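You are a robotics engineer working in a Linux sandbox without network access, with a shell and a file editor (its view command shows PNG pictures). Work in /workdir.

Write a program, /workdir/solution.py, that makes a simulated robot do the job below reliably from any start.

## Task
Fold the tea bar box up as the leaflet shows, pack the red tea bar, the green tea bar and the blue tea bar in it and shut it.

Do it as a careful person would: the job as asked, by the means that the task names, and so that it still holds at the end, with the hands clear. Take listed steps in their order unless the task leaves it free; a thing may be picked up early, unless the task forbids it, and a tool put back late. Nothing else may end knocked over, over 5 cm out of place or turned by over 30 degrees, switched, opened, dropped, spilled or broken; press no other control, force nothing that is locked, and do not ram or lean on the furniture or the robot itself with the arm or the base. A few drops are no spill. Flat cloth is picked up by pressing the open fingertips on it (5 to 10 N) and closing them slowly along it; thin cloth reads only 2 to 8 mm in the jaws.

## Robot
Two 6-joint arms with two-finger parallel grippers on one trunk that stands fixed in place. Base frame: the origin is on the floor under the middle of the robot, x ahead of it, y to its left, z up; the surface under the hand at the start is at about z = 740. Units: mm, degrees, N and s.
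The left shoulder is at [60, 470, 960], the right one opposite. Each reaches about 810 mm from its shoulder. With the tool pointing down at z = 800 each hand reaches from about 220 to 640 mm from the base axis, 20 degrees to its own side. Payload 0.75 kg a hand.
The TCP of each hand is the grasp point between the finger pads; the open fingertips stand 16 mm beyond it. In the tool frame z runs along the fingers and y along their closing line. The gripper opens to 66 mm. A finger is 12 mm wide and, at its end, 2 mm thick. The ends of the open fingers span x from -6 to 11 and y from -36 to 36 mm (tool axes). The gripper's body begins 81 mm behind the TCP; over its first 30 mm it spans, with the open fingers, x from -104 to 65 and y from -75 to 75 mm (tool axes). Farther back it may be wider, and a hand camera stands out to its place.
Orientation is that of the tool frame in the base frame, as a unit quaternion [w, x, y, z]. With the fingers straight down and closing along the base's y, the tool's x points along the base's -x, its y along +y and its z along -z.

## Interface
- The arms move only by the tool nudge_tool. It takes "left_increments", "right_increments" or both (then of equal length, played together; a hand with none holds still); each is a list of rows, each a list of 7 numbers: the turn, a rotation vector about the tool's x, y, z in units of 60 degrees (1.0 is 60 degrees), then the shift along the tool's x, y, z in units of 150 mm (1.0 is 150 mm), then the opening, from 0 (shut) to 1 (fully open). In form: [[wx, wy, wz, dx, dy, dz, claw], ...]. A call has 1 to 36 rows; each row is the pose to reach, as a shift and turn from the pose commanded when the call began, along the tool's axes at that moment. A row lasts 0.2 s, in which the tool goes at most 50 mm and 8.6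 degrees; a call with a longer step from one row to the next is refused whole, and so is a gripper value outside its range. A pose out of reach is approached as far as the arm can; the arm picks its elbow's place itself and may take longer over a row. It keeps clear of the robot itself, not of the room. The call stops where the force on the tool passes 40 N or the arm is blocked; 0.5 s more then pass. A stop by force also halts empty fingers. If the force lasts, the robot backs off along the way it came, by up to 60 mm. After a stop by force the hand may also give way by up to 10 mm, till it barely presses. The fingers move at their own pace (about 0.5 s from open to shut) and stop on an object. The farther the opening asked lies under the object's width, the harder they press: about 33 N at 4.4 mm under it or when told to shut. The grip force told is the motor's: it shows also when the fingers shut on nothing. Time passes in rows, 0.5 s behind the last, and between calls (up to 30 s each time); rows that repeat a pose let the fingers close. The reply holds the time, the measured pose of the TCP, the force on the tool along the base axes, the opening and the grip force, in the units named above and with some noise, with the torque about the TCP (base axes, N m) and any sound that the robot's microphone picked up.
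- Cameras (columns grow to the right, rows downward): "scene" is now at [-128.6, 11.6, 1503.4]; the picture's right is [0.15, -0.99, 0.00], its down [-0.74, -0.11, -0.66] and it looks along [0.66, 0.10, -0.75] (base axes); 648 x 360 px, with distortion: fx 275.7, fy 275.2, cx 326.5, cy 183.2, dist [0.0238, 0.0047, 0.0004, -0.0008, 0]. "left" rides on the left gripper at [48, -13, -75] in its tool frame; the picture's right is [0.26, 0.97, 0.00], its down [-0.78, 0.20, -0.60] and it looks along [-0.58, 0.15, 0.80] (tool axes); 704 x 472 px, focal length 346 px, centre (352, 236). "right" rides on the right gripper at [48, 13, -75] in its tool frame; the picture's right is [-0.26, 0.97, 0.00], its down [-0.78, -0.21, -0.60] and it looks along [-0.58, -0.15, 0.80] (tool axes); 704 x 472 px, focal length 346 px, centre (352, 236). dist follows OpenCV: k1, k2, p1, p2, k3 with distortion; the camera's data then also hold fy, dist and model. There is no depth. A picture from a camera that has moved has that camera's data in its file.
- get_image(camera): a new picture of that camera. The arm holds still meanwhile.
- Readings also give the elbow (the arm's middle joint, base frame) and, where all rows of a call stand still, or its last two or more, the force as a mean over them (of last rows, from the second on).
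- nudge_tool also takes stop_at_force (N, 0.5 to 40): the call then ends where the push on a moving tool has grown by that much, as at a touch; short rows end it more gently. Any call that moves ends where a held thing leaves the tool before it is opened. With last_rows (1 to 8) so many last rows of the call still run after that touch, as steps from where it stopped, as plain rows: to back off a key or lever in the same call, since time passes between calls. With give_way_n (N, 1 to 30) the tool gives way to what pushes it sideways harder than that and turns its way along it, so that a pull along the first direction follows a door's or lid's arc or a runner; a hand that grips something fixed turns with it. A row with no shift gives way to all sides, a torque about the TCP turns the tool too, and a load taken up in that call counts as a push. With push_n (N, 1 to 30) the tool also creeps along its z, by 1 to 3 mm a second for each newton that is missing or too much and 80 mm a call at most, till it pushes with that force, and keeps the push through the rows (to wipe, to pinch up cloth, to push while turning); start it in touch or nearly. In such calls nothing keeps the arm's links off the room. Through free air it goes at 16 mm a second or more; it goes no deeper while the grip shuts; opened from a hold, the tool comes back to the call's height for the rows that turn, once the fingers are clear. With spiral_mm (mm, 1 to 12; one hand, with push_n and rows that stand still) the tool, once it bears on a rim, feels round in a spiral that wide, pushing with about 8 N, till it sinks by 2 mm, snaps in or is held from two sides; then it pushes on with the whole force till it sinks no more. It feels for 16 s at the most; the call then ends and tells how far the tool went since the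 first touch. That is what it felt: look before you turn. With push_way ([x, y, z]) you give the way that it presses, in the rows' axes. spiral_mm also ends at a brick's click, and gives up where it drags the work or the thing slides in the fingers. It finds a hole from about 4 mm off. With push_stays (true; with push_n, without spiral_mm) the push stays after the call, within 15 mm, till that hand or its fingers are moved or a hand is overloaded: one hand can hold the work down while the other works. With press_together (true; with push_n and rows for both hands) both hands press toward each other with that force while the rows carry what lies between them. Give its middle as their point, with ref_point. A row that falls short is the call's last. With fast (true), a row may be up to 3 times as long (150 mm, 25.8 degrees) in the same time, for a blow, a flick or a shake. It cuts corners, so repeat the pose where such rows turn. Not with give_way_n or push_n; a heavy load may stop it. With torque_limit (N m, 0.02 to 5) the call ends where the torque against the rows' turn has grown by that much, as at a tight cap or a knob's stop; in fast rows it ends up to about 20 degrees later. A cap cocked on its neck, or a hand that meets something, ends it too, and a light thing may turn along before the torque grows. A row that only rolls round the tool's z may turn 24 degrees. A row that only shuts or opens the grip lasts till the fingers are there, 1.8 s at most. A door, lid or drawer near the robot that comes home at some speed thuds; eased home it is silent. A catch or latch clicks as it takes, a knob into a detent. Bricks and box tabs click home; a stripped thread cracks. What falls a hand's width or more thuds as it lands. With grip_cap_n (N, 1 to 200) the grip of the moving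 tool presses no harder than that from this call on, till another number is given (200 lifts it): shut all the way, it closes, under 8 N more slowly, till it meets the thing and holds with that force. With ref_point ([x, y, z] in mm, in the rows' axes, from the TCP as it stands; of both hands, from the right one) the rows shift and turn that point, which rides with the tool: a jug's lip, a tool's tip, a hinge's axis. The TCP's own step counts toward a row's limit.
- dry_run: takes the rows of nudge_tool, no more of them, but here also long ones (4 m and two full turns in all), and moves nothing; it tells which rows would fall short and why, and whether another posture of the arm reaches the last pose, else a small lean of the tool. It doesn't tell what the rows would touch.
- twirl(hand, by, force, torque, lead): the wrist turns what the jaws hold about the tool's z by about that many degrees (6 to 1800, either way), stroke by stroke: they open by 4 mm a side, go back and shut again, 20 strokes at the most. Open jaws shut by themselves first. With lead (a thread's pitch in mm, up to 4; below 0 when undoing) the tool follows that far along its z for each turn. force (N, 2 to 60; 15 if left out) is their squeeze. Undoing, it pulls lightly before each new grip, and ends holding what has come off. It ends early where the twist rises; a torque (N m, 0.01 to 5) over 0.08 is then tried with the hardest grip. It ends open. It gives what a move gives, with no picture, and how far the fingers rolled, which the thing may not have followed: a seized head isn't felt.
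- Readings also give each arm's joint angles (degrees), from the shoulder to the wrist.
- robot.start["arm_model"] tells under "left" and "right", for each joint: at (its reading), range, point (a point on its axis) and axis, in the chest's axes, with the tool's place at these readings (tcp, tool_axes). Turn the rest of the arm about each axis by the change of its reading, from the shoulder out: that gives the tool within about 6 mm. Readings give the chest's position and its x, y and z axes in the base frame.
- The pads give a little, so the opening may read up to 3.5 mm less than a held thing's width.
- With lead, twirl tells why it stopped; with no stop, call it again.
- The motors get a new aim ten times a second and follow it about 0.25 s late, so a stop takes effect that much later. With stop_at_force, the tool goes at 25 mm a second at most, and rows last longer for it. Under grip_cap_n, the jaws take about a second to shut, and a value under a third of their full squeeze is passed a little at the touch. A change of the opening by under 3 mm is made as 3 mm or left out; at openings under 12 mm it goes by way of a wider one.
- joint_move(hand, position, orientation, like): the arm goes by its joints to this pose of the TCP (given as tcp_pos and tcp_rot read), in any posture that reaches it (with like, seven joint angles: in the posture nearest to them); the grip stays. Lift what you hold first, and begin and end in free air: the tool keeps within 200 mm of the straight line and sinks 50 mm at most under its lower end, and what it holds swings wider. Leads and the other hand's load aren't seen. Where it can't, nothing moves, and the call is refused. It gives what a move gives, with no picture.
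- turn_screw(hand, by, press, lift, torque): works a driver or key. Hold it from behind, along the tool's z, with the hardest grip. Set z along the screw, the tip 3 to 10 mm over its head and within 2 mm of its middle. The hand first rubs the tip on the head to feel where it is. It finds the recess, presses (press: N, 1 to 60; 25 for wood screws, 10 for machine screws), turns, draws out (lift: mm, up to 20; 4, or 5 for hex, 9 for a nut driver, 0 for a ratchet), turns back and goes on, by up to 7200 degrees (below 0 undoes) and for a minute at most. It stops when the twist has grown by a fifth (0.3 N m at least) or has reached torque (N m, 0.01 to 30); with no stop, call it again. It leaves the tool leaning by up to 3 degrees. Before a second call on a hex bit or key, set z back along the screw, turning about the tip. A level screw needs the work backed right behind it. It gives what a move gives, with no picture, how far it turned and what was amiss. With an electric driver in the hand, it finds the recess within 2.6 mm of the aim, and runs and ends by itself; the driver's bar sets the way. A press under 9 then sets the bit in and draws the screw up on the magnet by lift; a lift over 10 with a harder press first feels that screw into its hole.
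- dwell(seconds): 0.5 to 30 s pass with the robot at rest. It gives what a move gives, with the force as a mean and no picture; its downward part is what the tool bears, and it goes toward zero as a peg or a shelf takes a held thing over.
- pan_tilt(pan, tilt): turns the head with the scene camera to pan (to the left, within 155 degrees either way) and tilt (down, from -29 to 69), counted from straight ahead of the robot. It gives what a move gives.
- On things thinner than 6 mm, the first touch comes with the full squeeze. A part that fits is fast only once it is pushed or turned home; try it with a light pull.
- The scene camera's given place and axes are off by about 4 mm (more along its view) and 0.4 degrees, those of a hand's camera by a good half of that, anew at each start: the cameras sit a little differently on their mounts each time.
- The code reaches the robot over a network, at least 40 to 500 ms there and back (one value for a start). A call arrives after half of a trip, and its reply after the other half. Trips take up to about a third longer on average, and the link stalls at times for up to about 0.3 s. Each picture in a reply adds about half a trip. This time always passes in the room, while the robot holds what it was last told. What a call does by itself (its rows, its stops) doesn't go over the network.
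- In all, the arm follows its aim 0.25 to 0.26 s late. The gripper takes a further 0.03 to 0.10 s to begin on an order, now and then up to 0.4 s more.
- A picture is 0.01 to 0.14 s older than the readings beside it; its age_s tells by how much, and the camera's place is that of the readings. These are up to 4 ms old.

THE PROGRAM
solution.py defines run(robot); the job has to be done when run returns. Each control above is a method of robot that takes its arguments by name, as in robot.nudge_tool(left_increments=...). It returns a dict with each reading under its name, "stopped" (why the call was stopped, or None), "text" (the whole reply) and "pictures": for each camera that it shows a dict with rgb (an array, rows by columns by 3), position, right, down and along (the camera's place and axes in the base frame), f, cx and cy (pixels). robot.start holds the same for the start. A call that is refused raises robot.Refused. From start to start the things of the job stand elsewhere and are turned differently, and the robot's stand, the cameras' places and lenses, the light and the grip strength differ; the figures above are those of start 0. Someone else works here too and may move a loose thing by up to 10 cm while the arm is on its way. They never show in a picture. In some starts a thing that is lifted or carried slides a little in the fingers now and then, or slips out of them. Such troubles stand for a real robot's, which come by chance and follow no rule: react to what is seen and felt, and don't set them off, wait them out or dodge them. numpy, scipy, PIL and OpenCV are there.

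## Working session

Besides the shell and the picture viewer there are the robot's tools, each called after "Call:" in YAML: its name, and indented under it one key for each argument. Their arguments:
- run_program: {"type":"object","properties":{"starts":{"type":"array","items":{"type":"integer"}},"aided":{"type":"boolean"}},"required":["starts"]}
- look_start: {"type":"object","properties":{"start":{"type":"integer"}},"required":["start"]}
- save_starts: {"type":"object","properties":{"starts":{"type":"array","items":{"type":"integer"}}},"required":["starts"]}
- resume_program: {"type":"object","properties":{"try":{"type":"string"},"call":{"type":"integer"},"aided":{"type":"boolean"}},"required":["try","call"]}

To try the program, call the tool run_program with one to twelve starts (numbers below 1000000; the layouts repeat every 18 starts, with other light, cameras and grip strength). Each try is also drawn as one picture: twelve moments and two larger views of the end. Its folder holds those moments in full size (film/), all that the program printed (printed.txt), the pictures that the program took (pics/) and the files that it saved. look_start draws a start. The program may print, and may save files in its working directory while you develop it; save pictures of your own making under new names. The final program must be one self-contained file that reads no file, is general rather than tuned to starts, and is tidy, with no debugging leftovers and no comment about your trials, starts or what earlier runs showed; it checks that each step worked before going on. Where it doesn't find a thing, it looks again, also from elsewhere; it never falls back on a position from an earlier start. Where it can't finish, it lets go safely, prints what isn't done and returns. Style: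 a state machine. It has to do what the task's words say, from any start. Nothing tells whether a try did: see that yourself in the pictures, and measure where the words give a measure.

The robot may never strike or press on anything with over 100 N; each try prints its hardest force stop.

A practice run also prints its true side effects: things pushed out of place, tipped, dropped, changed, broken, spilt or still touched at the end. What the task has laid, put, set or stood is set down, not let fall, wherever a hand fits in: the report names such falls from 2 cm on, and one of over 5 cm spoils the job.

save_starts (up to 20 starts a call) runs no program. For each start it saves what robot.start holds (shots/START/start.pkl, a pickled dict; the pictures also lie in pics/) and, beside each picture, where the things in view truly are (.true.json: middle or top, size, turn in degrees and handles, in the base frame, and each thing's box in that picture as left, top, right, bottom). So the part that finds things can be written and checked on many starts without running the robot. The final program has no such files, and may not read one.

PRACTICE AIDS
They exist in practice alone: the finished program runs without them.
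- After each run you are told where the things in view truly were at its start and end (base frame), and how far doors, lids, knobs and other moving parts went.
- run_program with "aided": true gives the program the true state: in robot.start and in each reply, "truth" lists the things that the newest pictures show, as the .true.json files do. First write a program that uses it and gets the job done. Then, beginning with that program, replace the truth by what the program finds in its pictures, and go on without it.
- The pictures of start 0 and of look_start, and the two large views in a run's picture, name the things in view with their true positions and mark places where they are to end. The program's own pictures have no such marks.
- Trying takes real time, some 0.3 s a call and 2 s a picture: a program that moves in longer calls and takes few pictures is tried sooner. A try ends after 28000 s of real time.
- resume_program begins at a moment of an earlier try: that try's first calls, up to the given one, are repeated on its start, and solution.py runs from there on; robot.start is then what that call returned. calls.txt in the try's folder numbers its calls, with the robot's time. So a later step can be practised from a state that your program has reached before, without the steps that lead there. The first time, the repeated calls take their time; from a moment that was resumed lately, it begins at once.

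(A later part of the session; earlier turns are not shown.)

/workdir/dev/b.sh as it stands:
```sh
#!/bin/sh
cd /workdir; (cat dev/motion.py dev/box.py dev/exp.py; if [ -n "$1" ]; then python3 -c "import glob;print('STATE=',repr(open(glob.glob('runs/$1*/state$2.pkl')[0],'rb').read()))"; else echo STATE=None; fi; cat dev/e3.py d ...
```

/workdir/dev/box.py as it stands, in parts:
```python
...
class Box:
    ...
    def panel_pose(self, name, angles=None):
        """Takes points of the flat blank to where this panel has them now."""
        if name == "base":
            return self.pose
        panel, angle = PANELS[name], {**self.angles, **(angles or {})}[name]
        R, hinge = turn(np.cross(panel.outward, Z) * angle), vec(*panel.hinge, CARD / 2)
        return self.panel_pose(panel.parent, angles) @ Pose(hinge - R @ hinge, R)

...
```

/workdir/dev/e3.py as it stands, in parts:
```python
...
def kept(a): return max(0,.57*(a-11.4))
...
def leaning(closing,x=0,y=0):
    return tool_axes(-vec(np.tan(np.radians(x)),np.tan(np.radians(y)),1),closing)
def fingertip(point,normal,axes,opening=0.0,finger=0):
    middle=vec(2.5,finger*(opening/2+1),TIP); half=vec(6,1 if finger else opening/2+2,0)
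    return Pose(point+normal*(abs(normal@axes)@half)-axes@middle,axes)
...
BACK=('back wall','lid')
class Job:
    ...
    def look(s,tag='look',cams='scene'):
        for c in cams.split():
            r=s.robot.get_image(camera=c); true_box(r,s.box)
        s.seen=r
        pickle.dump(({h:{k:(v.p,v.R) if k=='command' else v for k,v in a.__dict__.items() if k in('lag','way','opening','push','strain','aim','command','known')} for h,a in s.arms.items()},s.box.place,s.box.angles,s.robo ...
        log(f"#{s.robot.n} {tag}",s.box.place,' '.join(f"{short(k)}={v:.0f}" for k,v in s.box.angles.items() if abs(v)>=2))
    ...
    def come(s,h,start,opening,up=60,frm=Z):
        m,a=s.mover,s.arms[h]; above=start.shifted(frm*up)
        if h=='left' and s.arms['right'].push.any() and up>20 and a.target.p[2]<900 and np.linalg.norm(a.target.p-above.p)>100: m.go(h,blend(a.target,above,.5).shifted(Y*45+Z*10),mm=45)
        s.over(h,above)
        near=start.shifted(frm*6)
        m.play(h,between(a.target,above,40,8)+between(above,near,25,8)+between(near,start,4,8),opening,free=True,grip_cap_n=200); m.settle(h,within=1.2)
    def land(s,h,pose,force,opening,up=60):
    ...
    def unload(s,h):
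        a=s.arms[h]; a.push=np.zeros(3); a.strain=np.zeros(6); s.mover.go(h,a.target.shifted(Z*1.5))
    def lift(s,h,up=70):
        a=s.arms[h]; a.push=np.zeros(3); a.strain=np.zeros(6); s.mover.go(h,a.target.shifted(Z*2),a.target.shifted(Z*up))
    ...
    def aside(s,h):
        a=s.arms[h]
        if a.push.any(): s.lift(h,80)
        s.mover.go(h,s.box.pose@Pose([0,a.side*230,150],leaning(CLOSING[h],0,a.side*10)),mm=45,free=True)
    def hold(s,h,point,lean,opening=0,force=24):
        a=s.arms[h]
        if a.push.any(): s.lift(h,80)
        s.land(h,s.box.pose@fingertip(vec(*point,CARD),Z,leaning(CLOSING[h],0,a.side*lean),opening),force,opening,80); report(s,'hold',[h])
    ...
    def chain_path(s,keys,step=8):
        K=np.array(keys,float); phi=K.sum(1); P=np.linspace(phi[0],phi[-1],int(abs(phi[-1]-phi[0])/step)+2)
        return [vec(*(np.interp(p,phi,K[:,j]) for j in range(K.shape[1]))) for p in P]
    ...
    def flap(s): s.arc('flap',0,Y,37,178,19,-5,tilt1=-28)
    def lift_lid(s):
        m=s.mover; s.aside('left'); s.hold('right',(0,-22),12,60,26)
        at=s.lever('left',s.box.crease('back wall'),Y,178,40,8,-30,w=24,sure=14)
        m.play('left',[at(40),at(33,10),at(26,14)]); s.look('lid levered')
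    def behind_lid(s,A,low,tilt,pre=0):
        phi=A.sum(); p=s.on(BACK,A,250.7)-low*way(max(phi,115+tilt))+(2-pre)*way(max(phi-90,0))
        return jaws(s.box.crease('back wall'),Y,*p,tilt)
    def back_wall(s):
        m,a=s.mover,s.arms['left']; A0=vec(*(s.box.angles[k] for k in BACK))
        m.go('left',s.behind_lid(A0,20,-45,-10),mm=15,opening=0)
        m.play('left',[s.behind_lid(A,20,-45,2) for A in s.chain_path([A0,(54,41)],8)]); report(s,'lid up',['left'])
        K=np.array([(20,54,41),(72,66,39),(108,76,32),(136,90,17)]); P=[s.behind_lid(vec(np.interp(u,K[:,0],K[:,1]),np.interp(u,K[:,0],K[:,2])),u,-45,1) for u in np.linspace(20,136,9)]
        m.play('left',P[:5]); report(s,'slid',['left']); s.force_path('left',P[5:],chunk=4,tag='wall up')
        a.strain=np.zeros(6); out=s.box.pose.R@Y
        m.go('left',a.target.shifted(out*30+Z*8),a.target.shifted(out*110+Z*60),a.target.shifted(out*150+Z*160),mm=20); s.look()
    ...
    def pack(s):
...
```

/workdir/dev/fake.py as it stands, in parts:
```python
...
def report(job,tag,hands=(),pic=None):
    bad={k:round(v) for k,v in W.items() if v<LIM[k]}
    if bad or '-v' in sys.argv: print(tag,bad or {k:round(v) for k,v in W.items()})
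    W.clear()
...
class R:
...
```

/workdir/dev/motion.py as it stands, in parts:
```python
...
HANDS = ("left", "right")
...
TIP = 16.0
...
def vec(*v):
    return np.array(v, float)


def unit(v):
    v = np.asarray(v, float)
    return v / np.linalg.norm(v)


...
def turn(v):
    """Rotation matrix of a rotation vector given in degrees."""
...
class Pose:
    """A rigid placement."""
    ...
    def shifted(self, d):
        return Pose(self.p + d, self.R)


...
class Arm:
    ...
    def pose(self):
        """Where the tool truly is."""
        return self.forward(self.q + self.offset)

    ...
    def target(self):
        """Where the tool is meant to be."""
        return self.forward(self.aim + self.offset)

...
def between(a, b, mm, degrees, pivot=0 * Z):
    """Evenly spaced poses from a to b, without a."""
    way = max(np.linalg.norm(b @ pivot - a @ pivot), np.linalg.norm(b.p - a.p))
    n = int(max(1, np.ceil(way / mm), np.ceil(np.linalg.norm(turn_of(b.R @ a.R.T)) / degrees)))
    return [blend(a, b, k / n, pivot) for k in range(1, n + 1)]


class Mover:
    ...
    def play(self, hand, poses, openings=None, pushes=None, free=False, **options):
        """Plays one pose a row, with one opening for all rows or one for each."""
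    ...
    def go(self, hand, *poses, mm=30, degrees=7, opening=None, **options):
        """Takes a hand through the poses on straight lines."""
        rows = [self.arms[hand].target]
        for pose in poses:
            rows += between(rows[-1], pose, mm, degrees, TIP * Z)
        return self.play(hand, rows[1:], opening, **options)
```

```bash
cd /workdir; cat dev/exp.py dev/r.py dev/l.py dev/fake.py
```

```text
import pickle, json, os
np.set_printoptions(precision=1, suppress=True, linewidth=200)
PRECISE=()
LOG=open('log.txt','w')
def log(*a): print(*a,file=LOG,flush=True)
NM={'left side':'near side','right side':'far side','left front ear':'near front ear','right front ear':'far front ear','left back ear':'near back ear','right back ear':'far back ear','left lid wing':'near wing','right lid wing':'far wing','lid flap':'flap'}
def short(k): return ''.join(w[0] for w in k.split()).upper()+('ing' if 'wing' in k else '')
def truth(r): return {NM.get(n,n):t for t in r.get('truth',[]) for n in [t['name'].replace('tea bar box ','')]}
def true_box(r,box=None):
    T=truth(r); box=box or Box(0,0,0)
    for k in box.angles:
        if k in T: box.angles[k]=T[k]['now']
    K=[k for k in ('near side','far side','front wall','back wall') if k in T]
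    if 'tea bar box' in T:
        b=T['tea bar box']; c=np.array(b['centre'],float)
        A=np.array([(0,0)]+[PANELS[k].hinge for k in K],float); B=np.array([c[:2]]+[T[k]['pivot'][:2] for k in K])
        ax=[np.degrees(np.arctan2(*T[k]['axis'][1::-1]))-np.degrees(np.arctan2(*np.cross(PANELS[k].outward,Z)[1::-1])) for k in K]
        ax=(np.array(ax)+180)%360-180
        box.place=least_squares(lambda x:np.r_[((A@turn(Z*x[2])[:2,:2].T+x[:2])-B).ravel(),x[2]-b['yaw'],(x[2]-ax)],[c[0],c[1],b['yaw']]).x
    return box
def report(job,tag,hands=(),pic=None):
    m=job.mover; r=m.reply
    if pic:
        for c in pic.split(): r=m.robot.get_image(camera=c)
    T=truth(r); s=' '.join(f"{short(k)}={T[k]['now']:.{int(k in PRECISE)}f}" for k in PANELS if k in T and abs(T[k]['now'])>=(.2 if k in PRECISE else 2))
    b=T.get('tea bar box'); inv=job.box.pose.inverse()
    if b: s+=f" | box {inv@np.array(b['centre'])} yaw {b['yaw']-job.box.place[2]:.0f}"+(f" tilt {b['tilt']}" if b['tilt'] else '')
    for h in hands:
        a=m.arms[h]; s+=f" | {h[0]} tip {inv@(a.pose@(TIP*Z))} e {inv.R@(a.pose@(TIP*Z)-a.target@(TIP*Z))} F {inv.R@a.force} w {a.width}"
    extra=[l for l in m.reply['text'].split('\n') if any(k in l for k in('sound','short','hear','click','slip','left the'))]
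    log(f"{m.reply['time']:.0f} #{getattr(m.robot,'n',0)} {tag}: {s}",m.reply['stopped'] or '',*extra)
OFF={0:([0.29,-0.02,0.13,-2.49,0.42,0.26],[1.41,0.54,-0.29,-3.03,-1.11,-1.43]),4:([0.52,0.13,-0.17,-0.58,-0.8,1.92],[0.76,0.18,-0.43,-0.29,-1.33,4.02])}
RANGE=[[-175.0, 175.0], [-104.0, 70.0], [0.0, 0.0], [2.0, 178.0], [-175.0, 175.0], [-105.0, 126.0], [-175.0, 175.0]]
class Counted:
    def __init__(s,robot):
        s.r=robot; s.n=0; s.Refused=robot.Refused; s.start=dict(robot.start); s.start.setdefault('arm_model',{h:{'range':RANGE} for h in HANDS})
    def __getattr__(s,k):
        def f(**a):
            s.n+=1; r=getattr(s.r,k)(**a)
            if 'left_force' in r: print(s.n,k,[x for x in a if 'incr' in x] or a.get('hand',''),r['left_force'],r['right_force'],r['left_tcp_pos'],r['right_tcp_pos'],r['stopped'] or '')
            return r
        return f
from scipy.spatial import cKDTree
def _box(a,b,st=8):
    g=[np.linspace(a[i],b[i],int(abs(b[i]-a[i])/st)+2) for i in range(3)]; P=np.stack(np.meshgrid(*g),-1).reshape(-1,3)
    return P[((P==np.array(a))|(P==np.array(b))).any(1)]
_BODY=np.concatenate([_box([-32,-75,-100],[27,75,-77]),_box([-38,-20,-135],[15,20,-100]),_box([-104,-26,-125],[-70,26,-95]),_box([-70,-20,-137],[-38,20,-115]),_box([-35,-35,-215],[35,35,-135],12)])
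def hand_points(arm,pose,w,q):
    F=[]
    for z in np.r_[16:-36:-4,-45,-55,-65,-75]:
        k=min(16-z,51); hw=6+k*.43 if z>-40 else 20; c=2.5*(1-k/51); i=w/2+.07*(16-z); o=w/2+2+.5*k
        F+=[(c+a*hw,s*y,z) for a in(-1,-.5,0,.5,1) for y in(i,(i+o)/2,o) for s in(1,-1)]
    P=pose@np.concatenate([F,_BODY,_box([27,-13*arm.side-13,-90],[65,-13*arm.side+13,-66])])
    R=turn(arm.axes[0]*q[0])@turn(Y*q[1]); el=arm.points[1]+R@(arm.points[2]-arm.points[1]); wr=pose@(-199.75*Z)
    d=unit(wr-el); a=unit(np.cross(d,Z)); b=np.cross(d,a)
    C=[el+(wr-el)*t+32*(a*cos(k)+b*sin(k)) for t in np.linspace(0,1,15) for k in range(0,360,45)]
    return np.concatenate([P,C]),len(F)
CLEAR={}
_send=Mover.send
def send(self,steps,**o):
    n=max(map(len,steps.values())); worst=(999,999,999)
    for k in sorted({*range(0,n,2),n-1}):
        P={}
        for h,a in self.arms.items():
            st=steps[h][min(k,len(steps[h])-1)] if h in steps else Step(a.aim,0,0,a.opening)
            P[h]=hand_points(a,a.forward(st.q+a.offset),st.opening,st.q+a.offset)
        d=cKDTree(P['left'][0]).query(P['right'][0],distance_upper_bound=60)[0].min()
        B=np.concatenate([P[h][0][P[h][1]:] for h in steps])
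        worst=np.minimum(worst,(d,B[:,2].min()-740,np.hypot(np.maximum(B[:,0]-165,0),np.maximum(B[:,2]-850,0)).min()))
    if worst[0]<18 or worst[1]<22 or worst[2]<15: log(f'   !! clearance hands {worst[0]:.0f} table {worst[1]:.0f} platform {worst[2]:.0f}')
    return _send(self,steps,**o)
Mover.send=send
def run(robot):
    s=Job(robot,4); s.aside('left'); s.hold('right',(0,137),33,62,30); s.flap(); s.lift_lid(); s.back_wall(); s.pack()
"""compact view of a log: angles only where they changed"""
import sys,re,glob
for f in sorted(glob.glob(f'/workdir/runs/{sys.argv[1]}*/log.txt')):
    print(f.split('/')[-2]); last={}
    for l in open(f):
        if len(sys.argv)>2 and not re.search(sys.argv[2],l): continue
        def sub(m):
            k,v=m.group(1),int(m.group(2)); same=k in last and abs(last[k]-v)<=1
            if not same: last[k]=v
            return '' if same else m.group(0)
        l=re.sub(r' ?\b([A-Z]{1,3}(?:ing)?)=(-?\d+)',sub,l.rstrip()); l=re.sub(r'\| box \[ ?-?[01]\.\d? +-?[01]\.\d? +[12]\. ?\] yaw -?[01] ','',l)
        l=re.sub(r'(-?\d+)\.\d?(?=[ \]])',r'\1',l) if '-f' not in sys.argv and 'look' not in l else l
        print(re.sub(r'\[ +','[',re.sub(r' +',' ',l)).replace(' ]',']')[:190])
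"""offline: perfect tracking, reports reach and clearances per reported stage"""
import pickle,sys,os
os.chdir('/tmp')
exec(open('/workdir/solution.py').read())
def panel_points(box,st=6):
    out=[]
    for k,p in PANELS.items():
        o=np.array(p.outline); g=np.stack(np.meshgrid(np.arange(o[:,0].min(),o[:,0].max()+1,st),np.arange(o[:,1].min(),o[:,1].max()+1,st)),-1).reshape(-1,2)
        g=g[[cv2.pointPolygonTest(o.astype('f4'),(float(a),float(b)),False)>=0 for a,b in g]]
        e=np.concatenate([np.linspace(a,b,int(np.linalg.norm(a-b)/st)+2) for a,b in zip(o,np.roll(o,1,0))]); g=np.r_[g,e]
        out.append(box.panel_pose(k)@np.c_[g,np.full(len(g),1.5)])
    return np.concatenate(out)
W={}
JOB=[None]
def measure(self,cur,moving):
    P={h:hand_points(a,a.forward(cur[h].q+a.offset),cur[h].opening,cur[h].q+a.offset) for h,a in self.arms.items()}
    d=cKDTree(P['left'][0]).query(P['right'][0],distance_upper_bound=99)[0].min()
    B=np.concatenate([P[h][0][P[h][1]:] for h in moving])
    bp=panel_points(JOB[0].box); bp=bp[bp[:,2]>748]
    v=dict(hands=min(d,99),table=B[:,2].min()-740,platform=np.hypot(np.maximum(B[:,0]-165,0),np.maximum(B[:,2]-850,0)).min(),
           box=cKDTree(bp).query(B,distance_upper_bound=99)[0].min() if len(bp) else 99,
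           wrist=min(abs(cur[h].q[4]) for h in moving),elbow=min(cur[h].q[2] for h in moving),roll=min(175-abs(cur[h].q[5]) for h in moving))
    for k in v: W[k]=min(W.get(k,99),v[k])
def fsend(self,steps,**o):
    n=max(map(len,steps.values()))
    for k in sorted({*range(0,n,2),n-1}):
        measure(self,{h:steps[h][min(k,len(steps[h])-1)] if h in steps else Step(a.aim,0,0,a.opening) for h,a in self.arms.items()},steps)
    for h in steps:
        a=self.arms[h]; a.aim,a.way,a.command,a.opening=steps[h][-1]; a.q=a.aim.copy(); a.force=-a.push; a.width=a.opening
def fjump(self,h,pose,like=None):
    a=self.arms[h]; q=a.inverse(pose,vec(45,40,60,0,70,0) if like is None else like)
    if q is None: raise Trouble(f'jump {h} {pose.p}')
    q0=a.q
    for t in np.linspace(0,1,8): measure(self,{g:Step(q0+(q-q0)*t if g==h else b.aim,0,0,b.opening) for g,b in self.arms.items()},[h])
    a.aim=q-a.offset; a.q=a.aim.copy()
Mover.send=fsend; Mover.jump=fjump
LIM=dict(hands=22,table=22,platform=25,box=12,wrist=15,elbow=25,roll=10)
def report(job,tag,hands=(),pic=None):
    bad={k:round(v) for k,v in W.items() if v<LIM[k]}
    if bad or '-v' in sys.argv: print(tag,bad or {k:round(v) for k,v in W.items()})
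    W.clear()
def flook(s,tag='look',cams=''):
    s.seen={'truth':json.load(open('/workdir/shots/4/pics/000_scene.true.json'))}; s.seen=s.seen if isinstance(s.seen['truth'],list) else {'truth':s.seen['truth']['things']}
    report(s,tag); print('  --',s.box.place,' '.join(f"{short(k)}={v:.0f}" for k,v in s.box.angles.items() if abs(v)>=2))
Job.look=flook
_init=Job.__init__
def finit(s,robot,n=0):
    _init(s,robot,n); JOB[0]=s; s.box=s.box if STATE else Box(400,58,-9)
Job.__init__=finit
class R:
    start=pickle.load(open('/workdir/shots/0/start.pkl','rb')); Refused=Exception
    def __getattr__(s,k): return lambda **a:s.start
if __name__=='__main__': run(R())
```

```bash
cd /workdir; ls runs/049_start4 runs/049_start4/film runs/049_start4/pics pics start0 start0/pics; python3 dev/l.py 049; cat dev/flat.py; cat /tmp/b.py
```

```text
pics:

runs/049_start4:
calls.txt
film
film.png
log.txt
pics
printed.txt
solution.py
state312.pkl

runs/049_start4/film:
00_474s.png
01_474s.png
02_474s.png
03_474s.png
04_499s.png
05_499s.png
06_519s.png
07_519s.png
08_548s.png
09_548s.png
10_570s.png
11_570s.png

runs/049_start4/pics:
339_scene.json
339_scene.png
367_scene.json
367_scene.png

start0:
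pics

start0/pics:
000_left.json
000_left.png
000_right.json
000_right.png
000_scene.json
000_scene.png
049_start4
487 #293 hold: WT=83 IW=96 NS=90 NBE=92 NWing=98 FS=90 FBE=94 FWing=99 | r tip [0 137 3] e [0 2 -1] F [2 6 26] w 61.8
498 #298 pushed: F=5 | box [-0 -2 2] yaw -0 | l tip [0 249 6] e [-2 -3 -1] F [-1 16 -2] w 66.1
499 #299 levered 0: F=23 | box [0 -3 2] yaw -0 | l tip [0 245 18] e [-2 -4 0] F [-1 17 0] w 66.1
501 #300 levered on: F=28 | box [0 -3 2] yaw -0 | l tip [0 244 21] e [-2 -1 -4] F [-0 13 1] w 66.0
503 #301 dropped: F=9 | box [0 -3 2] yaw -0 | l tip [1 258 5] e [-1 0 0] F [-2 1 1] w 66.0
506 #302 arc 120: F=100 | box [0 -3 2] yaw -0 | l tip [6 231 30] e [3 6 0] F [0 4 3] w 22.7
511 #306 arc 0 i2: F=149 | box [0 -3 2] yaw -0 | l tip [1 211 22] e [-1 -4 0] F [0 2 2] w 22.4
516 #310 arc 3 i2: F=172 | box [0 -3 2] yaw -0 | l tip [-0 206 12] e [-2 -4 3] F [-9 8 23] w 21.3
#312 look [371.8 -60.8 -2.7] FW=89 F=99 NFE=90 FFE=90
534 #320 hold: | r tip [3 -21 3] e [3 3 -0] F [3 4 25] w 58.6
545 #325 pushed: BW=4 L=3 F=92 | l tip [0 230 15] e [-2 -8 3] F [1 1 -1] w 23.3
555 #331 pushed: BW=2 F=85 | l tip [2 234 14] e [0 -5 2] F [3 2 -2] w 25.4
557 #332 levered 1: BW=15 L=11 F=82 | l tip [-6 209 58] e [-9 -24 8] F [-0 0 -2] w 23.9
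567 #338 pushed: BW=3 L=3 F=86 | l tip [2 234 15] e [0 -5 3] F [2 4 -2] w 24.3
569 #339 levered 2: BW=15 L=11 F=82 | l tip [-8 208 58] e [-11 -25 8] F [0 0 -2] w 23.8
import cv2,numpy as np,json
from scipy.optimize import least_squares
from scipy.spatial.transform import Rotation as Rot
from scipy.ndimage import map_coordinates as mc, gaussian_filter1d as gf
np.set_printoptions(precision=2,suppress=True,linewidth=200)
half=[[0,286],[65,286],[77.5,250],[82,249.2],[82,243],[119,229],[119,163],[111,148],[103,137],[96,129.5],[89,125],[82,123.3],[82,116.6],[86.5,116.6],[86.5,68.2],[89.6,68.2],[89.6,120.7],[120,120.7],[130,100],[130,68.2],[131.5,68.2],[131.5,-68.2],[130,-68.2],[130,-107],[120,-126],[89,-126],[89,-68.2],[87.5,-71.6],[87.5,-116.6],[83.5,-116.6],[83.5,-123.4],[80.5,-165.5],[64,-165.5],[62,-168.5],[32,-168.5],[30,-165.5],[0,-165.5]]
slot=[[29,-62.3],[29,-67],[65.5,-67],[65.5,-62.3],[29,-62.3]]
creases=[[[86.5,-60],[86.5,60]],[[0,71.6],[75,71.6]],[[0,-71.6],[25,-71.6]],[[0,116.6],[75,116.6]],[[0,249.2],[70,249.2]],[[82,130],[82,235]],[[95,68.2],[125,68.2]],[[95,-68.2],[125,-68.2]]]
class V:
  def __init__(v,d,Rb,cb):
    v.d=d; v.im=d['rgb'][...,::-1].copy()
    v.R=Rot.from_matrix(Rb.T@np.array([d['right'],d['down'],d['along']]).T).as_matrix(); v.p=Rb.T@(np.array(d['position'])-cb)
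    g=cv2.GaussianBlur(v.im.astype('f4'),(0,0),0.7)+1
    v.c=np.log(g[...,2]/g[...,1]); v.l=g.mean(-1); v.dark=cv2.dilate(cv2.morphologyEx((v.l<65).astype('u1'),cv2.MORPH_OPEN,np.ones((9,9))),np.ones((9,9)))
    v.t=np.zeros(6)
def proj(v,P,t=None):
    t=v.t if t is None else t
    R=Rot.from_rotvec(t[:3]).as_matrix()@v.R; Q=(np.c_[P,np.zeros(len(P))]-v.p-t[3:])@R
    return Q[:,:2]/np.maximum(Q[:,2:],1)*v.d['f']+[v.d['cx']-.5,v.d['cy']-.5]
def samples(poly,step=4):
    P=[];N=[]
    for s in(1,-1):
        q=np.array(poly,float)*[s,1]
        for A,B in zip(q[:-1],q[1:]):
            L=np.linalg.norm(B-A)
            if L<9: continue
            t=(B-A)/L
            for k in np.arange(3,L-2.9,step): P.append(A+t*k);N.append(s*np.array([-t[1],t[0]]))
    return np.array(P),np.array(N)
P,N=map(np.concatenate,zip(samples(half[:11]),samples(half[17:26]),samples(half[30:])))
CP=np.concatenate([samples(c)[0] for c in creases]);CN=np.concatenate([samples(c)[1] for c in creases])
def meas(v,P,N,r,crease=False):
    s=np.arange(-r,r+.01,0.2); Q=(P[:,None]+N[:,None]*s[None,:,None]).reshape(-1,2); uv=proj(v,Q)
    ok=((uv>2)&(uv<[701,469])).all(1)&(mc(v.dark,uv.T[::-1],order=0)==0); ok=ok.reshape(len(P),-1).all(1)
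    if crease:
        l=gf(mc(v.l,uv.T[::-1],order=1).reshape(len(P),-1),6,axis=1); k=l.argmin(1); ok&=(k>2)&(k<len(s)-3)
    else:
        c=mc(v.c,uv.T[::-1],order=1).reshape(len(P),-1); g=-gf(c,3,axis=1,order=1); k=g.argmax(1); ok&=g.max(1)>0.01
    return ok,proj(v,P+N*s[k][:,None])
def back(v,uv,t,z=0):
    R=Rot.from_rotvec(t[:3]).as_matrix()@v.R; d=np.c_[(uv-[v.d['cx']-.5,v.d['cy']-.5])/v.d['f'],np.ones(len(uv))]@R.T; o=v.p+t[3:]
    return (o+d*((z-o[2])/d[:,2])[:,None])[:,:2]
def zz(v,P,N): return np.where(((v.p[:2]-P)*N).sum(1)>0,-2.,0)
def fit(v):
    for r in (25,18,12,8,5,4,4):
        ok,uv=meas(v,P,N,r); ok2,uv2=meas(v,CP,CN,min(r,5),True)
        wc=0 if r>5 else .7
        z=zz(v,P,N)
        fun=lambda t: np.r_[((back(v,uv[ok],t,z[ok])-P[ok])*N[ok]).sum(1),wc*((back(v,uv2[ok2],t)-CP[ok2])*CN[ok2]).sum(1),t[:3]*(10 if r<8 else 60),t[3:]*(.03 if r<8 else .3)]
        res=least_squares(fun,v.t,loss='soft_l1',f_scale=.5); v.t=res.x
    v.ok,v.uv,v.ok2,v.uv2,v.z=ok,uv,ok2,uv2,z
    v.cov=np.linalg.inv(res.jac.T@res.jac)*.25
    return np.median(abs(fun(v.t))),ok.sum()
import sys,pickle; sys.path.insert(0,'/workdir/dev')
from flat import *
from kin import *
out=pickle.load(open('/tmp/cal.pkl','rb'))
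def tau(k,q):
    p,R,P,A=k.fk(q,True)
    ms=[(0.8,P[1]*.3+P[2]*.7,1),(0.35,P[2]*.4+P[3]*.6,2),(0.35,P[3]*.3+P[4]*.7,3),(.1,P[4]*.5+P[5]*.5,4),(.6,P[5]+R@[-5,0,10],5)]
    return np.array([sum(np.cross(c-P[j],[0,0,-9.81*m])@A[j] for m,c,l in ms if l>=j) for j in range(6)])/1000
for run,(vs,start,Rb,cb) in out.items():
  for h in('left','right'):
    k=Kin(start,h); W=[v for v in vs if v.h==h and v.m[0]<.4]
    for v in W:
        v.Rt=Rb@rotv(v.t[:3])@v.R; v.pt=Rb@(v.p+v.t[3:])+cb; v.Rn=Rb@v.R; v.pn=Rb@v.p+cb
        v.p0,v.R0=k.fk(v.q); v.tau=tau(k,v.q)
        v.Rc=v.R0.T@v.Rn; v.pc=v.R0.T@(v.pn-v.p0)
        v.W=np.linalg.cholesky(np.linalg.inv(v.cov+np.diag([1e-6]*3+[.03]*3))).T
    print(run,h,len(W),np.mean([v.pc for v in W],0),np.std([v.pc for v in W],0), 'tau',np.mean([v.tau for v in W],0),np.std([v.tau for v in W],0))
    def err(x,v,use):
        dq=x[:6]+use[0]*x[6:12]*v.tau+use[1]*x[12:18]*np.tanh(v.tau/.05)+use[2]*x[27:33]*(v.q-60)/100
        p,R=k.fk(v.q+dq); Rc=R@rotv(np.radians(x[18:21]))@v.Rc; pc=p+R@(v.pc+x[21:24])
        Z=rotv([0,0,np.radians(x[26])]); Rc=Z@Rc; pc=Z@(pc-cb)+cb+[x[24],x[25],0]
        return np.r_[Rb.T@Rot.from_matrix(v.Rt@Rc.T).as_rotvec(),Rb.T@(v.pt-pc)], v.pt-v.Rt@v.Rc.T@v.pc-(pc-Rc@v.Rc.T@v.pc)
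    for use in ([0,0,0],[1,0,0],[1,1,0],[1,1,1]):
        sig=np.r_[[3]*6,[1]*6,[1]*6,[.3]*3,[2]*3,.5,.5,.4,[1]*6]
        r=least_squares(lambda x:np.concatenate([v.W@err(x,v,use)[0] for v in W]+[x/sig]),np.zeros(33),loss='soft_l1',f_scale=2)
        x=r.x; E=np.array([err(x,v,use)[0] for v in W]); T=np.array([err(x,v,use)[1] for v in W])
        print(use,'cost %.0f'%r.cost,'rot',np.degrees(E[:,:3].std(0)),'tcp',T.std(0),'off',x[:6],'comp',x[7:11],'bl',x[13:17],'cam',x[18:24],x[27:] if use[2] else '')
        if use==[1,1,0]:
            D=[]
            for v in W:
                p,R,P,A=k.fk(v.q,True); J=np.r_[Rb.T@A.T,Rb.T@np.cross(A,v.pn-P).T]; D.append(np.degrees(np.linalg.solve(J,err(x,v,use)[0])))
            D=np.array(D); C=np.array([v.qc-v.q for v in W]); C-=C.mean(0)
            print('   joint resid',D.std(0),'corr with cmd err',np.array([np.corrcoef(D[:,j],C[:,j])[0,1] for j in range(6)]))
```

View /workdir/start0/pics/000_scene.png

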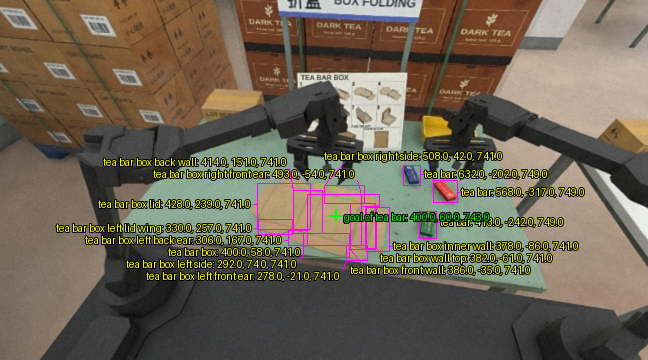

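```bash
cd /workdir; grep -n -A14 "def lift_lid\|def raise_lid\|def back_wall" runs/039_start4/solution.py | cut -c1-260; python3 dev/l.py 039 | tail -22; cat shots/4/pics/000_scene.true.json | python3 -c "
import json,sys
d=json.load(sys.stdin)
d=d if isinstance(d,list) else d.get('things',d)
for t in d:
    if 'lid' in t['name'] or t['name']=='tea bar' or 'goal' in t['name']: print(t)"
```

```text
667:    def lift_lid(s,total=62):
668-        m,a=s.mover,s.arms['left']
669-        def at(A):
670-            P=s.box.panel_pose('lid',dict(zip(BACK,A))); R=s.box.pose.R@turn(X*(A.sum()*.9-25))@leaning(-X,14)
671-            return Pose(P@vec(-78,190,17)-R@vec(2.5,0,TIP),R)
672-        A0=vec(*(s.box.angles[k] for k in BACK)); s.come('left',at(A0),30)
673-        m.play('left',[a.target]*4,0,grip_cap_n=10); report(s,'wing gripped',['left'])
674-        m.play('left',[at(A) for A in s.chain_path([A0,(total*.55,total*.45)],7)]); report(s,'lid lifted',['left'])
675-        m.play('left',[at(A) for A in s.chain_path([(kept(total*.55),kept(total*.45)),(total*.55,total*.45)],9)[::-1]]); report(s,'lid eased',['left'])
676-        m.play('left',[a.target]*2+between(a.target,a.target.shifted(-a.target.R[:,2]*60),30,8),30,grip_cap_n=200); s.box.angles.update(zip(BACK,(12,9))); s.look()
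677-    def behind_lid(s,A,low,tilt,pre=0):
678-        phi=A.sum(); p=s.on(BACK,A,250.7)-low*way(max(phi,115+tilt))+(2-pre)*way(max(phi-90,0))
679-        return jaws(s.box.crease('back wall'),Y,*p,tilt)
680:    def back_wall(s):
681-        m,a=s.mover,s.arms['left']; A0=vec(*(s.box.angles[k] for k in BACK))
682-        s.come('left',s.behind_lid(A0,20,-45,-10),0)
683-        m.play('left',[s.behind_lid(A,20,-45,2) for A in s.chain_path([A0,(54,41)],8)]); report(s,'lid up',['left'])
684-        K=np.array([(20,54,41),(72,66,39),(108,76,32),(136,90,17)]); P=[s.behind_lid(vec(np.interp(u,K[:,0],K[:,1]),np.interp(u,K[:,0],K[:,2])),u,-45,1) for u in np.linspace(20,136,9)]
685-        m.play('left',P[:5]); report(s,'slid',['left']); s.force_path('left',P[5:],chunk=4,tag='wall up')
686-        a.strain=np.zeros(6); out=s.box.pose.R@Y
687-        m.go('left',a.target.shifted(out*30+Z*8),a.target.shifted(out*110+Z*60),a.target.shifted(out*150+Z*160),mm=20); s.look()
688-def run(robot):
689-    s=Job(robot,4); m=s.mover
690-    s.seat(); s.hold('right',(0,45),30,60); s.look()
691-    for name,al,cl in(('near wing',-12,-X),('far wing',12,-X),('flap',0,Y)): s.pinch('left',name,al,cl,37,roll=24)
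039_start4
371 #214 touch: FW=90 WT=80 IW=100 NS=90 NFE=90 NBE=92 FS=90 FBE=94 | r tip [-1 -68 48] e [-1 1 1] F [-0 -1 5] w 65.8
372 #215 seat 10: | r tip [-0 -68 48] e [-0 1 -0] F [-2 -3 11] w 65.8
373 #216 seat 20: WT=82 IW=97 | r tip [-0 -68 47] e [-0 1 -0] F [0 -0 20] w 65.6
374 #217 seat 30: | r tip [-0 -68 47] e [-0 1 -0] F [1 1 28] w 65.6
#220 seated [379 54 2] FFE=90
384 #225 hold: | r tip [0 42 3] e [0 -0 -1] F [0 2 20] w 59.9
#226 look [379.2 54.4 2.3]
 feel zo 0.53 (19) zi 0.36 (14) err 0.13
400 #237 pinch land [10 -1 1] f 30 23 w 53 g 13 first: | l tip [-82 197 7] e [7 -0 -3] F [3 -1 14] w 36.5
404 #240 f 0 w 60 g 0 second: | l tip [-84 198 10] e [2 0 -5] F [-0 -0 4] w 30.3
#243 look [379. 54.4 2.4]
 feel zo 0.18 (14) zi 0.26 (16) err -0.06
425 #255 pinch land [10 1 1] f 20 18 w 58 g 13 first: | l tip [77 195 6] e [-13 -1 -4] F [-10 2 32] w 30.7
431 #257 f 20 w 57 g 13 second: | l tip [76 195 9] e [-10 -1 -6] F [-7 0 27] w 29.1
#260 look [379. 54.2 2.4]
 feel zo 0.02 (16) zi 0.21 (12) err -0.15
450 #269 pinch land [10 -2 1] f 30 24 w 53 g 8 first: F=22 | l tip [3 258 9] e [0 0 -1] F [-2 3 21] w 48.8
455 #272 f 0 w 60 g 0 second: F=5 | l tip [2 254 9] e [-0 -0 -6] F [1 0 13] w 28.4
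#275 look [379. 54.4 2.3]
{'name': 'tea bar', 'centre': [405.0, -271.0, 749.0], 'size': [85.0, 38.0, 18.0], 'yaw': 91.0, 'tilt': 0, 'foot_top_z': [740.0, 758.0], 'box': [418, 207, 448, 222]}
{'name': 'tea bar', 'centre': [597.0, -99.0, 749.0], 'size': [85.0, 38.0, 18.0], 'yaw': -78.0, 'tilt': 0, 'foot_top_z': [740.0, 758.0], 'box': [365, 161, 391, 172]}
{'name': 'tea bar', 'centre': [518.0, -218.0, 749.0], 'size': [85.0, 38.0, 18.0], 'yaw': -51.0, 'tilt': 0, 'foot_top_z': [740.0, 758.0], 'box': [400, 176, 426, 195]}
{'name': 'tea bar box left lid wing', 'centre': [325.0, 206.0, 741.0], 'handles': [[314.0, 217.0, 741.0]], 'moves': 'turns', 'axis': [0.1, 1.0, 0.0], 'pivot': [341.0, 201.0, 741.0], 'now': 0.0, 'shut_open': [90.0, 0.0], 'box': [266, 214, 301, 229]}
{'name': 'tea bar box lid', 'centre': [423.0, 193.0, 741.0], 'moves': 'turns', 'axis': [1.0, -0.1, 0.0], 'pivot': [416.0, 127.0, 741.0], 'now': -0.0, 'shut_open': [90.0, 0.0], 'box': [263, 176, 316, 221]}
{'name': 'tea bar box right lid wing', 'centre': [522.0, 186.0, 741.0], 'handles': [[535.0, 195.0, 741.0]], 'moves': 'turns', 'axis': [-0.1, -1.0, 0.0], 'pivot': [504.0, 185.0, 741.0], 'now': 0.0, 'shut_open': [90.0, 0.0], 'box': [282, 169, 314, 182]}
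{'name': 'tea bar box lid flap', 'centre': [431.0, 277.0, 741.0], 'handles': [[432.0, 288.0, 741.0]], 'moves': 'turns', 'axis': [1.0, -0.1, 0.0], 'pivot': [429.0, 259.0, 741.0], 'now': 0.0, 'shut_open': [90.0, 0.0], 'box': [255, 178, 279, 212]}
```

```bash
cd /workdir; python3 - <<'E'
s=open('dev/e3.py').read()
i=s.index("    def lift_lid(s):"); j=s.index("    def behind_lid")
s=s[:i]+'''    def lift_lid(s,total=62):
        m,a=s.mover,s.arms['left']; s.aside('left'); s.hold('right',(0,-22),12,60,26)
        def at(A):
            P=s.box.panel_pose('lid',dict(zip(BACK,A))); R=s.box.pose.R@turn(X*(A.sum()*.9-25))@leaning(-X,14)
            return Pose(P@vec(-78,190,17)-R@vec(2.5,0,TIP),R)
        A0=vec(*(s.box.angles[k] for k in BACK)); s.come('left',at(A0),30)
        m.play('left',[a.target]*4,0,grip_cap_n=10); report(s,'wing gripped',['left'])
        m.play('left',[at(A) for A in s.chain_path([A0,(total*.55,total*.45)],7)]); report(s,'lid lifted',['left'])
        m.play('left',[at(A) for A in s.chain_path([(kept(total*.55),kept(total*.45)),(total*.55,total*.45)],9)[::-1]]); report(s,'lid eased',['left'])
        m.play('left',[a.target]*2+between(a.target,a.target.shifted(-a.target.R[:,2]*60),30,8),30,grip_cap_n=200); s.box.angles.update(zip(BACK,(12,9))); s.look()
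'''+s[j:]
s=s.replace("m.go('left',s.behind_lid(A0,20,-45,-10),mm=15,opening=0)","s.come('left',s.behind_lid(A0,20,-45,-10),0)")
s+='''    def shut(s,low=25,tilt=-45):
        m,a=s.mover,s.arms['left']; A0=vec(*(s.box.angles[k] for k in BACK))
        s.land('right',s.box.pose@fingertip(vec(0,-68.5,48),Z,leaning(Y,0,-35),0),15,0); report(s,'clamped',['right'])
        p=s.behind_lid(A0,low,tilt,-12); s.come('left',p,0,60,unit(vec(0,.8,1)))
        for K in([A0,(80,A0[1]+12)],[(80,A0[1]+12),(85,50)],[(85,50),(85,70)],[(85,70),(85,78)],[(85,78),(86,84)],[(86,84),(90,90)]):
            m.play('left',[s.behind_lid(A,low,tilt,1) for A in s.chain_path(K,6)]); report(s,f'shut {K[-1]}',HANDS)
        s.look('shut','left scene')
        for f in(5,12,20):
            a.push=-Z*f; m.go('left',a.target); report(s,f'press {f}',HANDS)
        s.unload('left'); m.go('left',a.target.shifted(Z*10)); report(s,'eased',HANDS)
        m.go('left',a.target.shifted(Z*70+Y*50)); s.lift('right'); s.look('end','right left scene')
'''
open('dev/e3.py','w').write(s)
E
cat > dev/r.py <<'E'
def run(robot):
    s=Job(robot,4); s.lift_lid(); s.back_wall(); s.pack(); s.aside('right'); s.look(); s.shut()
E
dev/b.sh 049_start4 312; python3 dev/fake.py
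```

```text
  -- [371.8 -60.8  -2.7] FW=89 WT=83 IW=96 BW=12 L=9 F=99 NS=90 NFE=90 NBE=92 NWing=98 FS=90 FFE=90 FBE=94 FWing=99
look {'box': 2}
  -- [371.8 -60.8  -2.7] FW=89 WT=83 IW=96 BW=12 L=9 F=99 NS=90 NFE=90 NBE=92 NWing=98 FS=90 FFE=90 FBE=94 FWing=99
  -- [371.8 -60.8  -2.7] FW=89 WT=83 IW=96 BW=12 L=9 F=99 NS=90 NFE=90 NBE=92 NWing=98 FS=90 FFE=90 FBE=94 FWing=99
  -- [371.8 -60.8  -2.7] FW=89 WT=83 IW=96 BW=12 L=9 F=99 NS=90 NFE=90 NBE=92 NWing=98 FS=90 FFE=90 FBE=94 FWing=99
  -- [371.8 -60.8  -2.7] FW=89 WT=83 IW=96 BW=12 L=9 F=99 NS=90 NFE=90 NBE=92 NWing=98 FS=90 FFE=90 FBE=94 FWing=99
  -- [371.8 -60.8  -2.7] FW=89 WT=83 IW=96 BW=12 L=9 F=99 NS=90 NFE=90 NBE=92 NWing=98 FS=90 FFE=90 FBE=94 FWing=99
  -- [371.8 -60.8  -2.7] FW=89 WT=83 IW=96 BW=12 L=9 F=99 NS=90 NFE=90 NBE=92 NWing=98 FS=90 FFE=90 FBE=94 FWing=99
  -- [371.8 -60.8  -2.7] FW=89 WT=83 IW=96 BW=12 L=9 F=99 NS=90 NFE=90 NBE=92 NWing=98 FS=90 FFE=90 FBE=94 FWing=99
  -- [371.8 -60.8  -2.7] FW=89 WT=83 IW=96 BW=12 L=9 F=99 NS=90 NFE=90 NBE=92 NWing=98 FS=90 FFE=90 FBE=94 FWing=99
  -- [371.8 -60.8  -2.7] FW=89 WT=83 IW=96 BW=12 L=9 F=99 NS=90 NFE=90 NBE=92 NWing=98 FS=90 FFE=90 FBE=94 FWing=99
```

Call:
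resume_program:
  try: "049_start4"
  call: 312
  aided: true

```text
start 4: the program ran to its end; ended at 692 s after 108 calls; force stops 0; side effects: gs flat box lid is still touched; picture: runs/050_start4/film.png
truly, at the start (base frame, mm): tea bar box middle [404.0, 11.0, 741.0], turned -6.0 degrees; tea bar middle [405.0, -271.0, 749.0], turned 91.0 degrees; tea bar box inside top [405.0, 13.0, 743.0], turned -6.0 degrees; tea bar middle [597.0, -99.0, 749.0], turned -78.0 degrees; tea bar middle [518.0, -218.0, 749.0], turned -51.0 degrees; tea bar box left back ear middle [305.0, 115.0, 741.0], turned to 0.0 degrees (shut 90.0, open 0.0); tea bar box back wall middle [414.0, 105.0, 741.0], turned to -0.0 degrees (shut 90.0, open 0.0); tea bar box left side middle [296.0, 22.0, 741.0], turned to 0.0 degrees (shut 90.0, open 0.0); tea bar box left lid wing middle [325.0, 206.0, 741.0], turned to 0.0 degrees (shut 90.0, open 0.0); tea bar box lid middle [423.0, 193.0, 741.0], turned to -0.0 degrees (shut 90.0, open 0.0); tea bar box left front ear middle [286.0, -75.0, 741.0], turned to -0.0 degrees (shut 90.0, open 0.0); tea bar box front wall middle [395.0, -83.0, 741.0], turned to -0.0 degrees (shut 90.0, open 0.0); tea bar box right back ear middle [522.0, 93.0, 741.0], turned to 0.0 degrees (shut 90.0, open 0.0); tea bar box right side middle [513.0, 0.0, 741.0], turned to 0.0 degrees (shut 90.0, open 0.0); tea bar box right lid wing middle [522.0, 186.0, 741.0], turned to 0.0 degrees (shut 90.0, open 0.0); tea bar box lid flap middle [431.0, 277.0, 741.0], turned to 0.0 degrees (shut 90.0, open 0.0)
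truly, at the end (base frame, mm): tea bar box middle [381.0, -64.0, 741.0], turned -6.0 degrees; tea bar middle [325.0, -58.0, 752.0], turned 83.0 degrees; tea bar box inside top [381.0, -63.0, 743.0], turned -6.0 degrees; tea bar middle [380.0, -67.0, 752.0], turned -93.0 degrees; tea bar box lid flap middle [380.0, -75.0, 875.0], turned to 99.2 degrees (shut 90.0, open 0.0); tea bar box lid middle [385.0, -21.0, 836.0], turned to 56.4 degrees (shut 90.0, open 0.0); tea bar box left lid wing middle [305.0, -28.0, 828.0], turned to 98.4 degrees (shut 90.0, open 0.0); tea bar box wall top middle [374.0, -132.0, 787.0], turned to 83.1 degrees (shut 90.0, open 0.0); tea bar box right lid wing middle [463.0, -43.0, 828.0], turned to 99.2 degrees (shut 90.0, open 0.0); tea bar box inner wall middle [375.0, -129.0, 765.0], turned to 95.9 degrees (shut 90.0, open 0.0); tea bar box front wall middle [374.0, -136.0, 764.0], turned to 89.4 degrees (shut 90.0, open 0.0); tea bar box back wall middle [389.0, 14.0, 763.0], turned to 72.4 degrees (shut 90.0, open 0.0); tea bar box left back ear middle [327.0, 9.0, 764.0], turned to 92.0 degrees (shut 90.0, open 0.0); tea bar box left side middle [295.0, -56.0, 764.0], turned to 89.9 degrees (shut 90.0, open 0.0); tea bar box right back ear middle [449.0, -3.0, 764.0], turned to 90.7 degrees (shut 90.0, open 0.0); tea bar box right side middle [467.0, -73.0, 764.0], turned to 88.8 degrees (shut 90.0, open 0.0)
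truly, parts that move: tea bar box left back ear turns from 90 (shut) to 0 (open) degrees: 0 at the start, 0 to 92 on the way, 92 at the end; tea bar box back wall turns from 90 (shut) to 0 (open) degrees: -0 at the start, -0.1 to 90.7 on the way, 72.4 at the end; tea bar box left side turns from 90 (shut) to 0 (open) degrees: 0 at the start, 0 to 89.9 on the way, 89.9 at the end; tea bar box left lid wing turns from 90 (shut) to 0 (open) degrees: 0 at the start, 0 to 104.3 on the way, 98.4 at the end; tea bar box lid turns from 90 (shut) to 0 (open) degrees: -0 at the start, -0 to 77.9 on the way, 56.4 at the end; tea bar box left front ear turns from 90 (shut) to 0 (open) degrees: -0 at the start, -0 to 89.6 on the way, 89.6 at the end; tea bar box front wall turns from 90 (shut) to 0 (open) degrees: -0 at the start, -0 to 89.4 on the way, 89.4 at the end; tea bar box right back ear turns from 90 (shut) to 0 (open) degrees: 0 at the start, 0 to 93.8 on the way, 90.7 at the end
] [-1.4, -1.8, 0.5] [378.8, 170.0, 888.7] [362.9, -143.3, 808.0] 
395 nudge_tool ['right_increments'] [0.3, -0.5, -0.7] [-1.8, -0.9, 0.4] [378.7, 170.0, 888.7] [363.3, -143.0, 806.2] 
396 nudge_tool ['right_increments'] [-0.2, 0.0, -0.7] [1.2, 1.8, -1.9] [378.7, 170.0, 888.7] [363.2, -143.0, 806.6] 
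397 nudge_tool ['right_increments'] [0.2, 0.2, -0.8] [0.0, -2.0, 4.5] [378.7, 170.0, 888.7] [363.0, -143.5, 800.1] 
398 nudge_tool ['right_increments'] [-0.2, 0.8, -0.5] [0.1, 0.8, -0.6] [378.7, 170.0, 888.7] [357.9, -148.1, 792.2] 
399 nudge_tool ['right_increments'] [-0.4, -0.5, -0.1] [-0.2, 1.0, -0.1] [378.7, 170.0, 888.7] [353.0, -155.0, 779.8] 
400 nudge_tool ['right_increments'] [1.6, 0.1, 0.4] [0.6, -0.4, 0.3] [378.7, 170.0, 888.7] [345.6, -161.3, 768.2] 
401 nudge_tool ['right_increments'] [-0.5, 0.7, 0.3] [0.7, 1.1, 0.4] [378.7, 170.0, 888.7] [338.1, -168.4, 758.3] 
402 nudge_tool ['left_increments'] [-1.8, 1.0, 0.2] [0.1, -0.6, 0.4] [396.5, 149.0, 862.2] [336.9, -168.8, 757.4] 
403 nudge_tool ['left_increments'] [-2.6, 3.3, 0.9] [0.4, 0.8, 1.9] [381.2, 10.9, 903.7] [336.4, -169.1, 757.0] 
404 nudge_tool ['left_increments'] [-1.5, 4.0, 1.9] [-0.1, -0.5, 0.9] [377.4, -44.0, 878.1] [336.3, -169.2, 756.7] 
405 nudge_tool ['left_increments'] [-1.6, 1.8, 1.7] [-0.3, -1.0, 0.3] [375.3, -68.1, 848.8] [336.1, -169.3, 756.5] 
406 nudge_tool ['left_increments'] [-2.6, 3.6, 1.6] [0.0, -0.7, 1.8] [374.5, -74.7, 834.5] [335.9, -169.4, 756.3] 
407 nudge_tool ['left_increments'] [-3.3, 4.3, 3.4] [0.6, 0.7, 0.7] [374.7, -78.7, 824.1] [335.8, -169.4, 756.2] 
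408 nudge_tool ['left_increments'] [-2.4, 5.3, 12.5] [0.2, -0.4, 0.8] [379.2, -89.3, 822.7] [335.6, -169.6, 756.1] 
411 nudge_tool ['left_increments'] [-1.8, 3.6, 19.8] [0.1, 0.4, 0.8] [379.3, -89.6, 822.4] [335.4, -169.6, 755.9] 
412 nudge_tool ['left_increments'] [-1.6, 0.7, 21.9] [1.0, 0.2, 0.6] [379.2, -89.5, 822.3] [335.3, -169.7, 755.8] 
413 nudge_tool ['left_increments'] [-0.8, 2.8, 32.0] [0.3, 0.9, 0.2] [379.4, -89.7, 821.9] [335.3, -169.7, 755.7] 
414 nudge_tool ['left_increments'] [2.6, -3.5, 6.1] [-1.2, -0.8, 4.6] [379.2, -88.4, 822.8] [335.1, -169.6, 755.8] 
415 nudge_tool ['left_increments'] [2.7, -2.4, 0.2] [-1.0, -1.7, 5.1] [377.6, -85.2, 822.7] [334.8, -169.4, 756.0] 
416 nudge_tool ['left_increments'] [2.1, -2.7, -0.8] [-1.6, -2.4, 4.4] [374.3, -33.4, 883.3] [334.8, -169.4, 756.0] 
417 nudge_tool ['right_increments'] [2.8, -1.6, -1.7] [-0.3, 0.5, -1.2] [373.2, -32.1, 883.6] [361.7, -144.2, 871.9]
```

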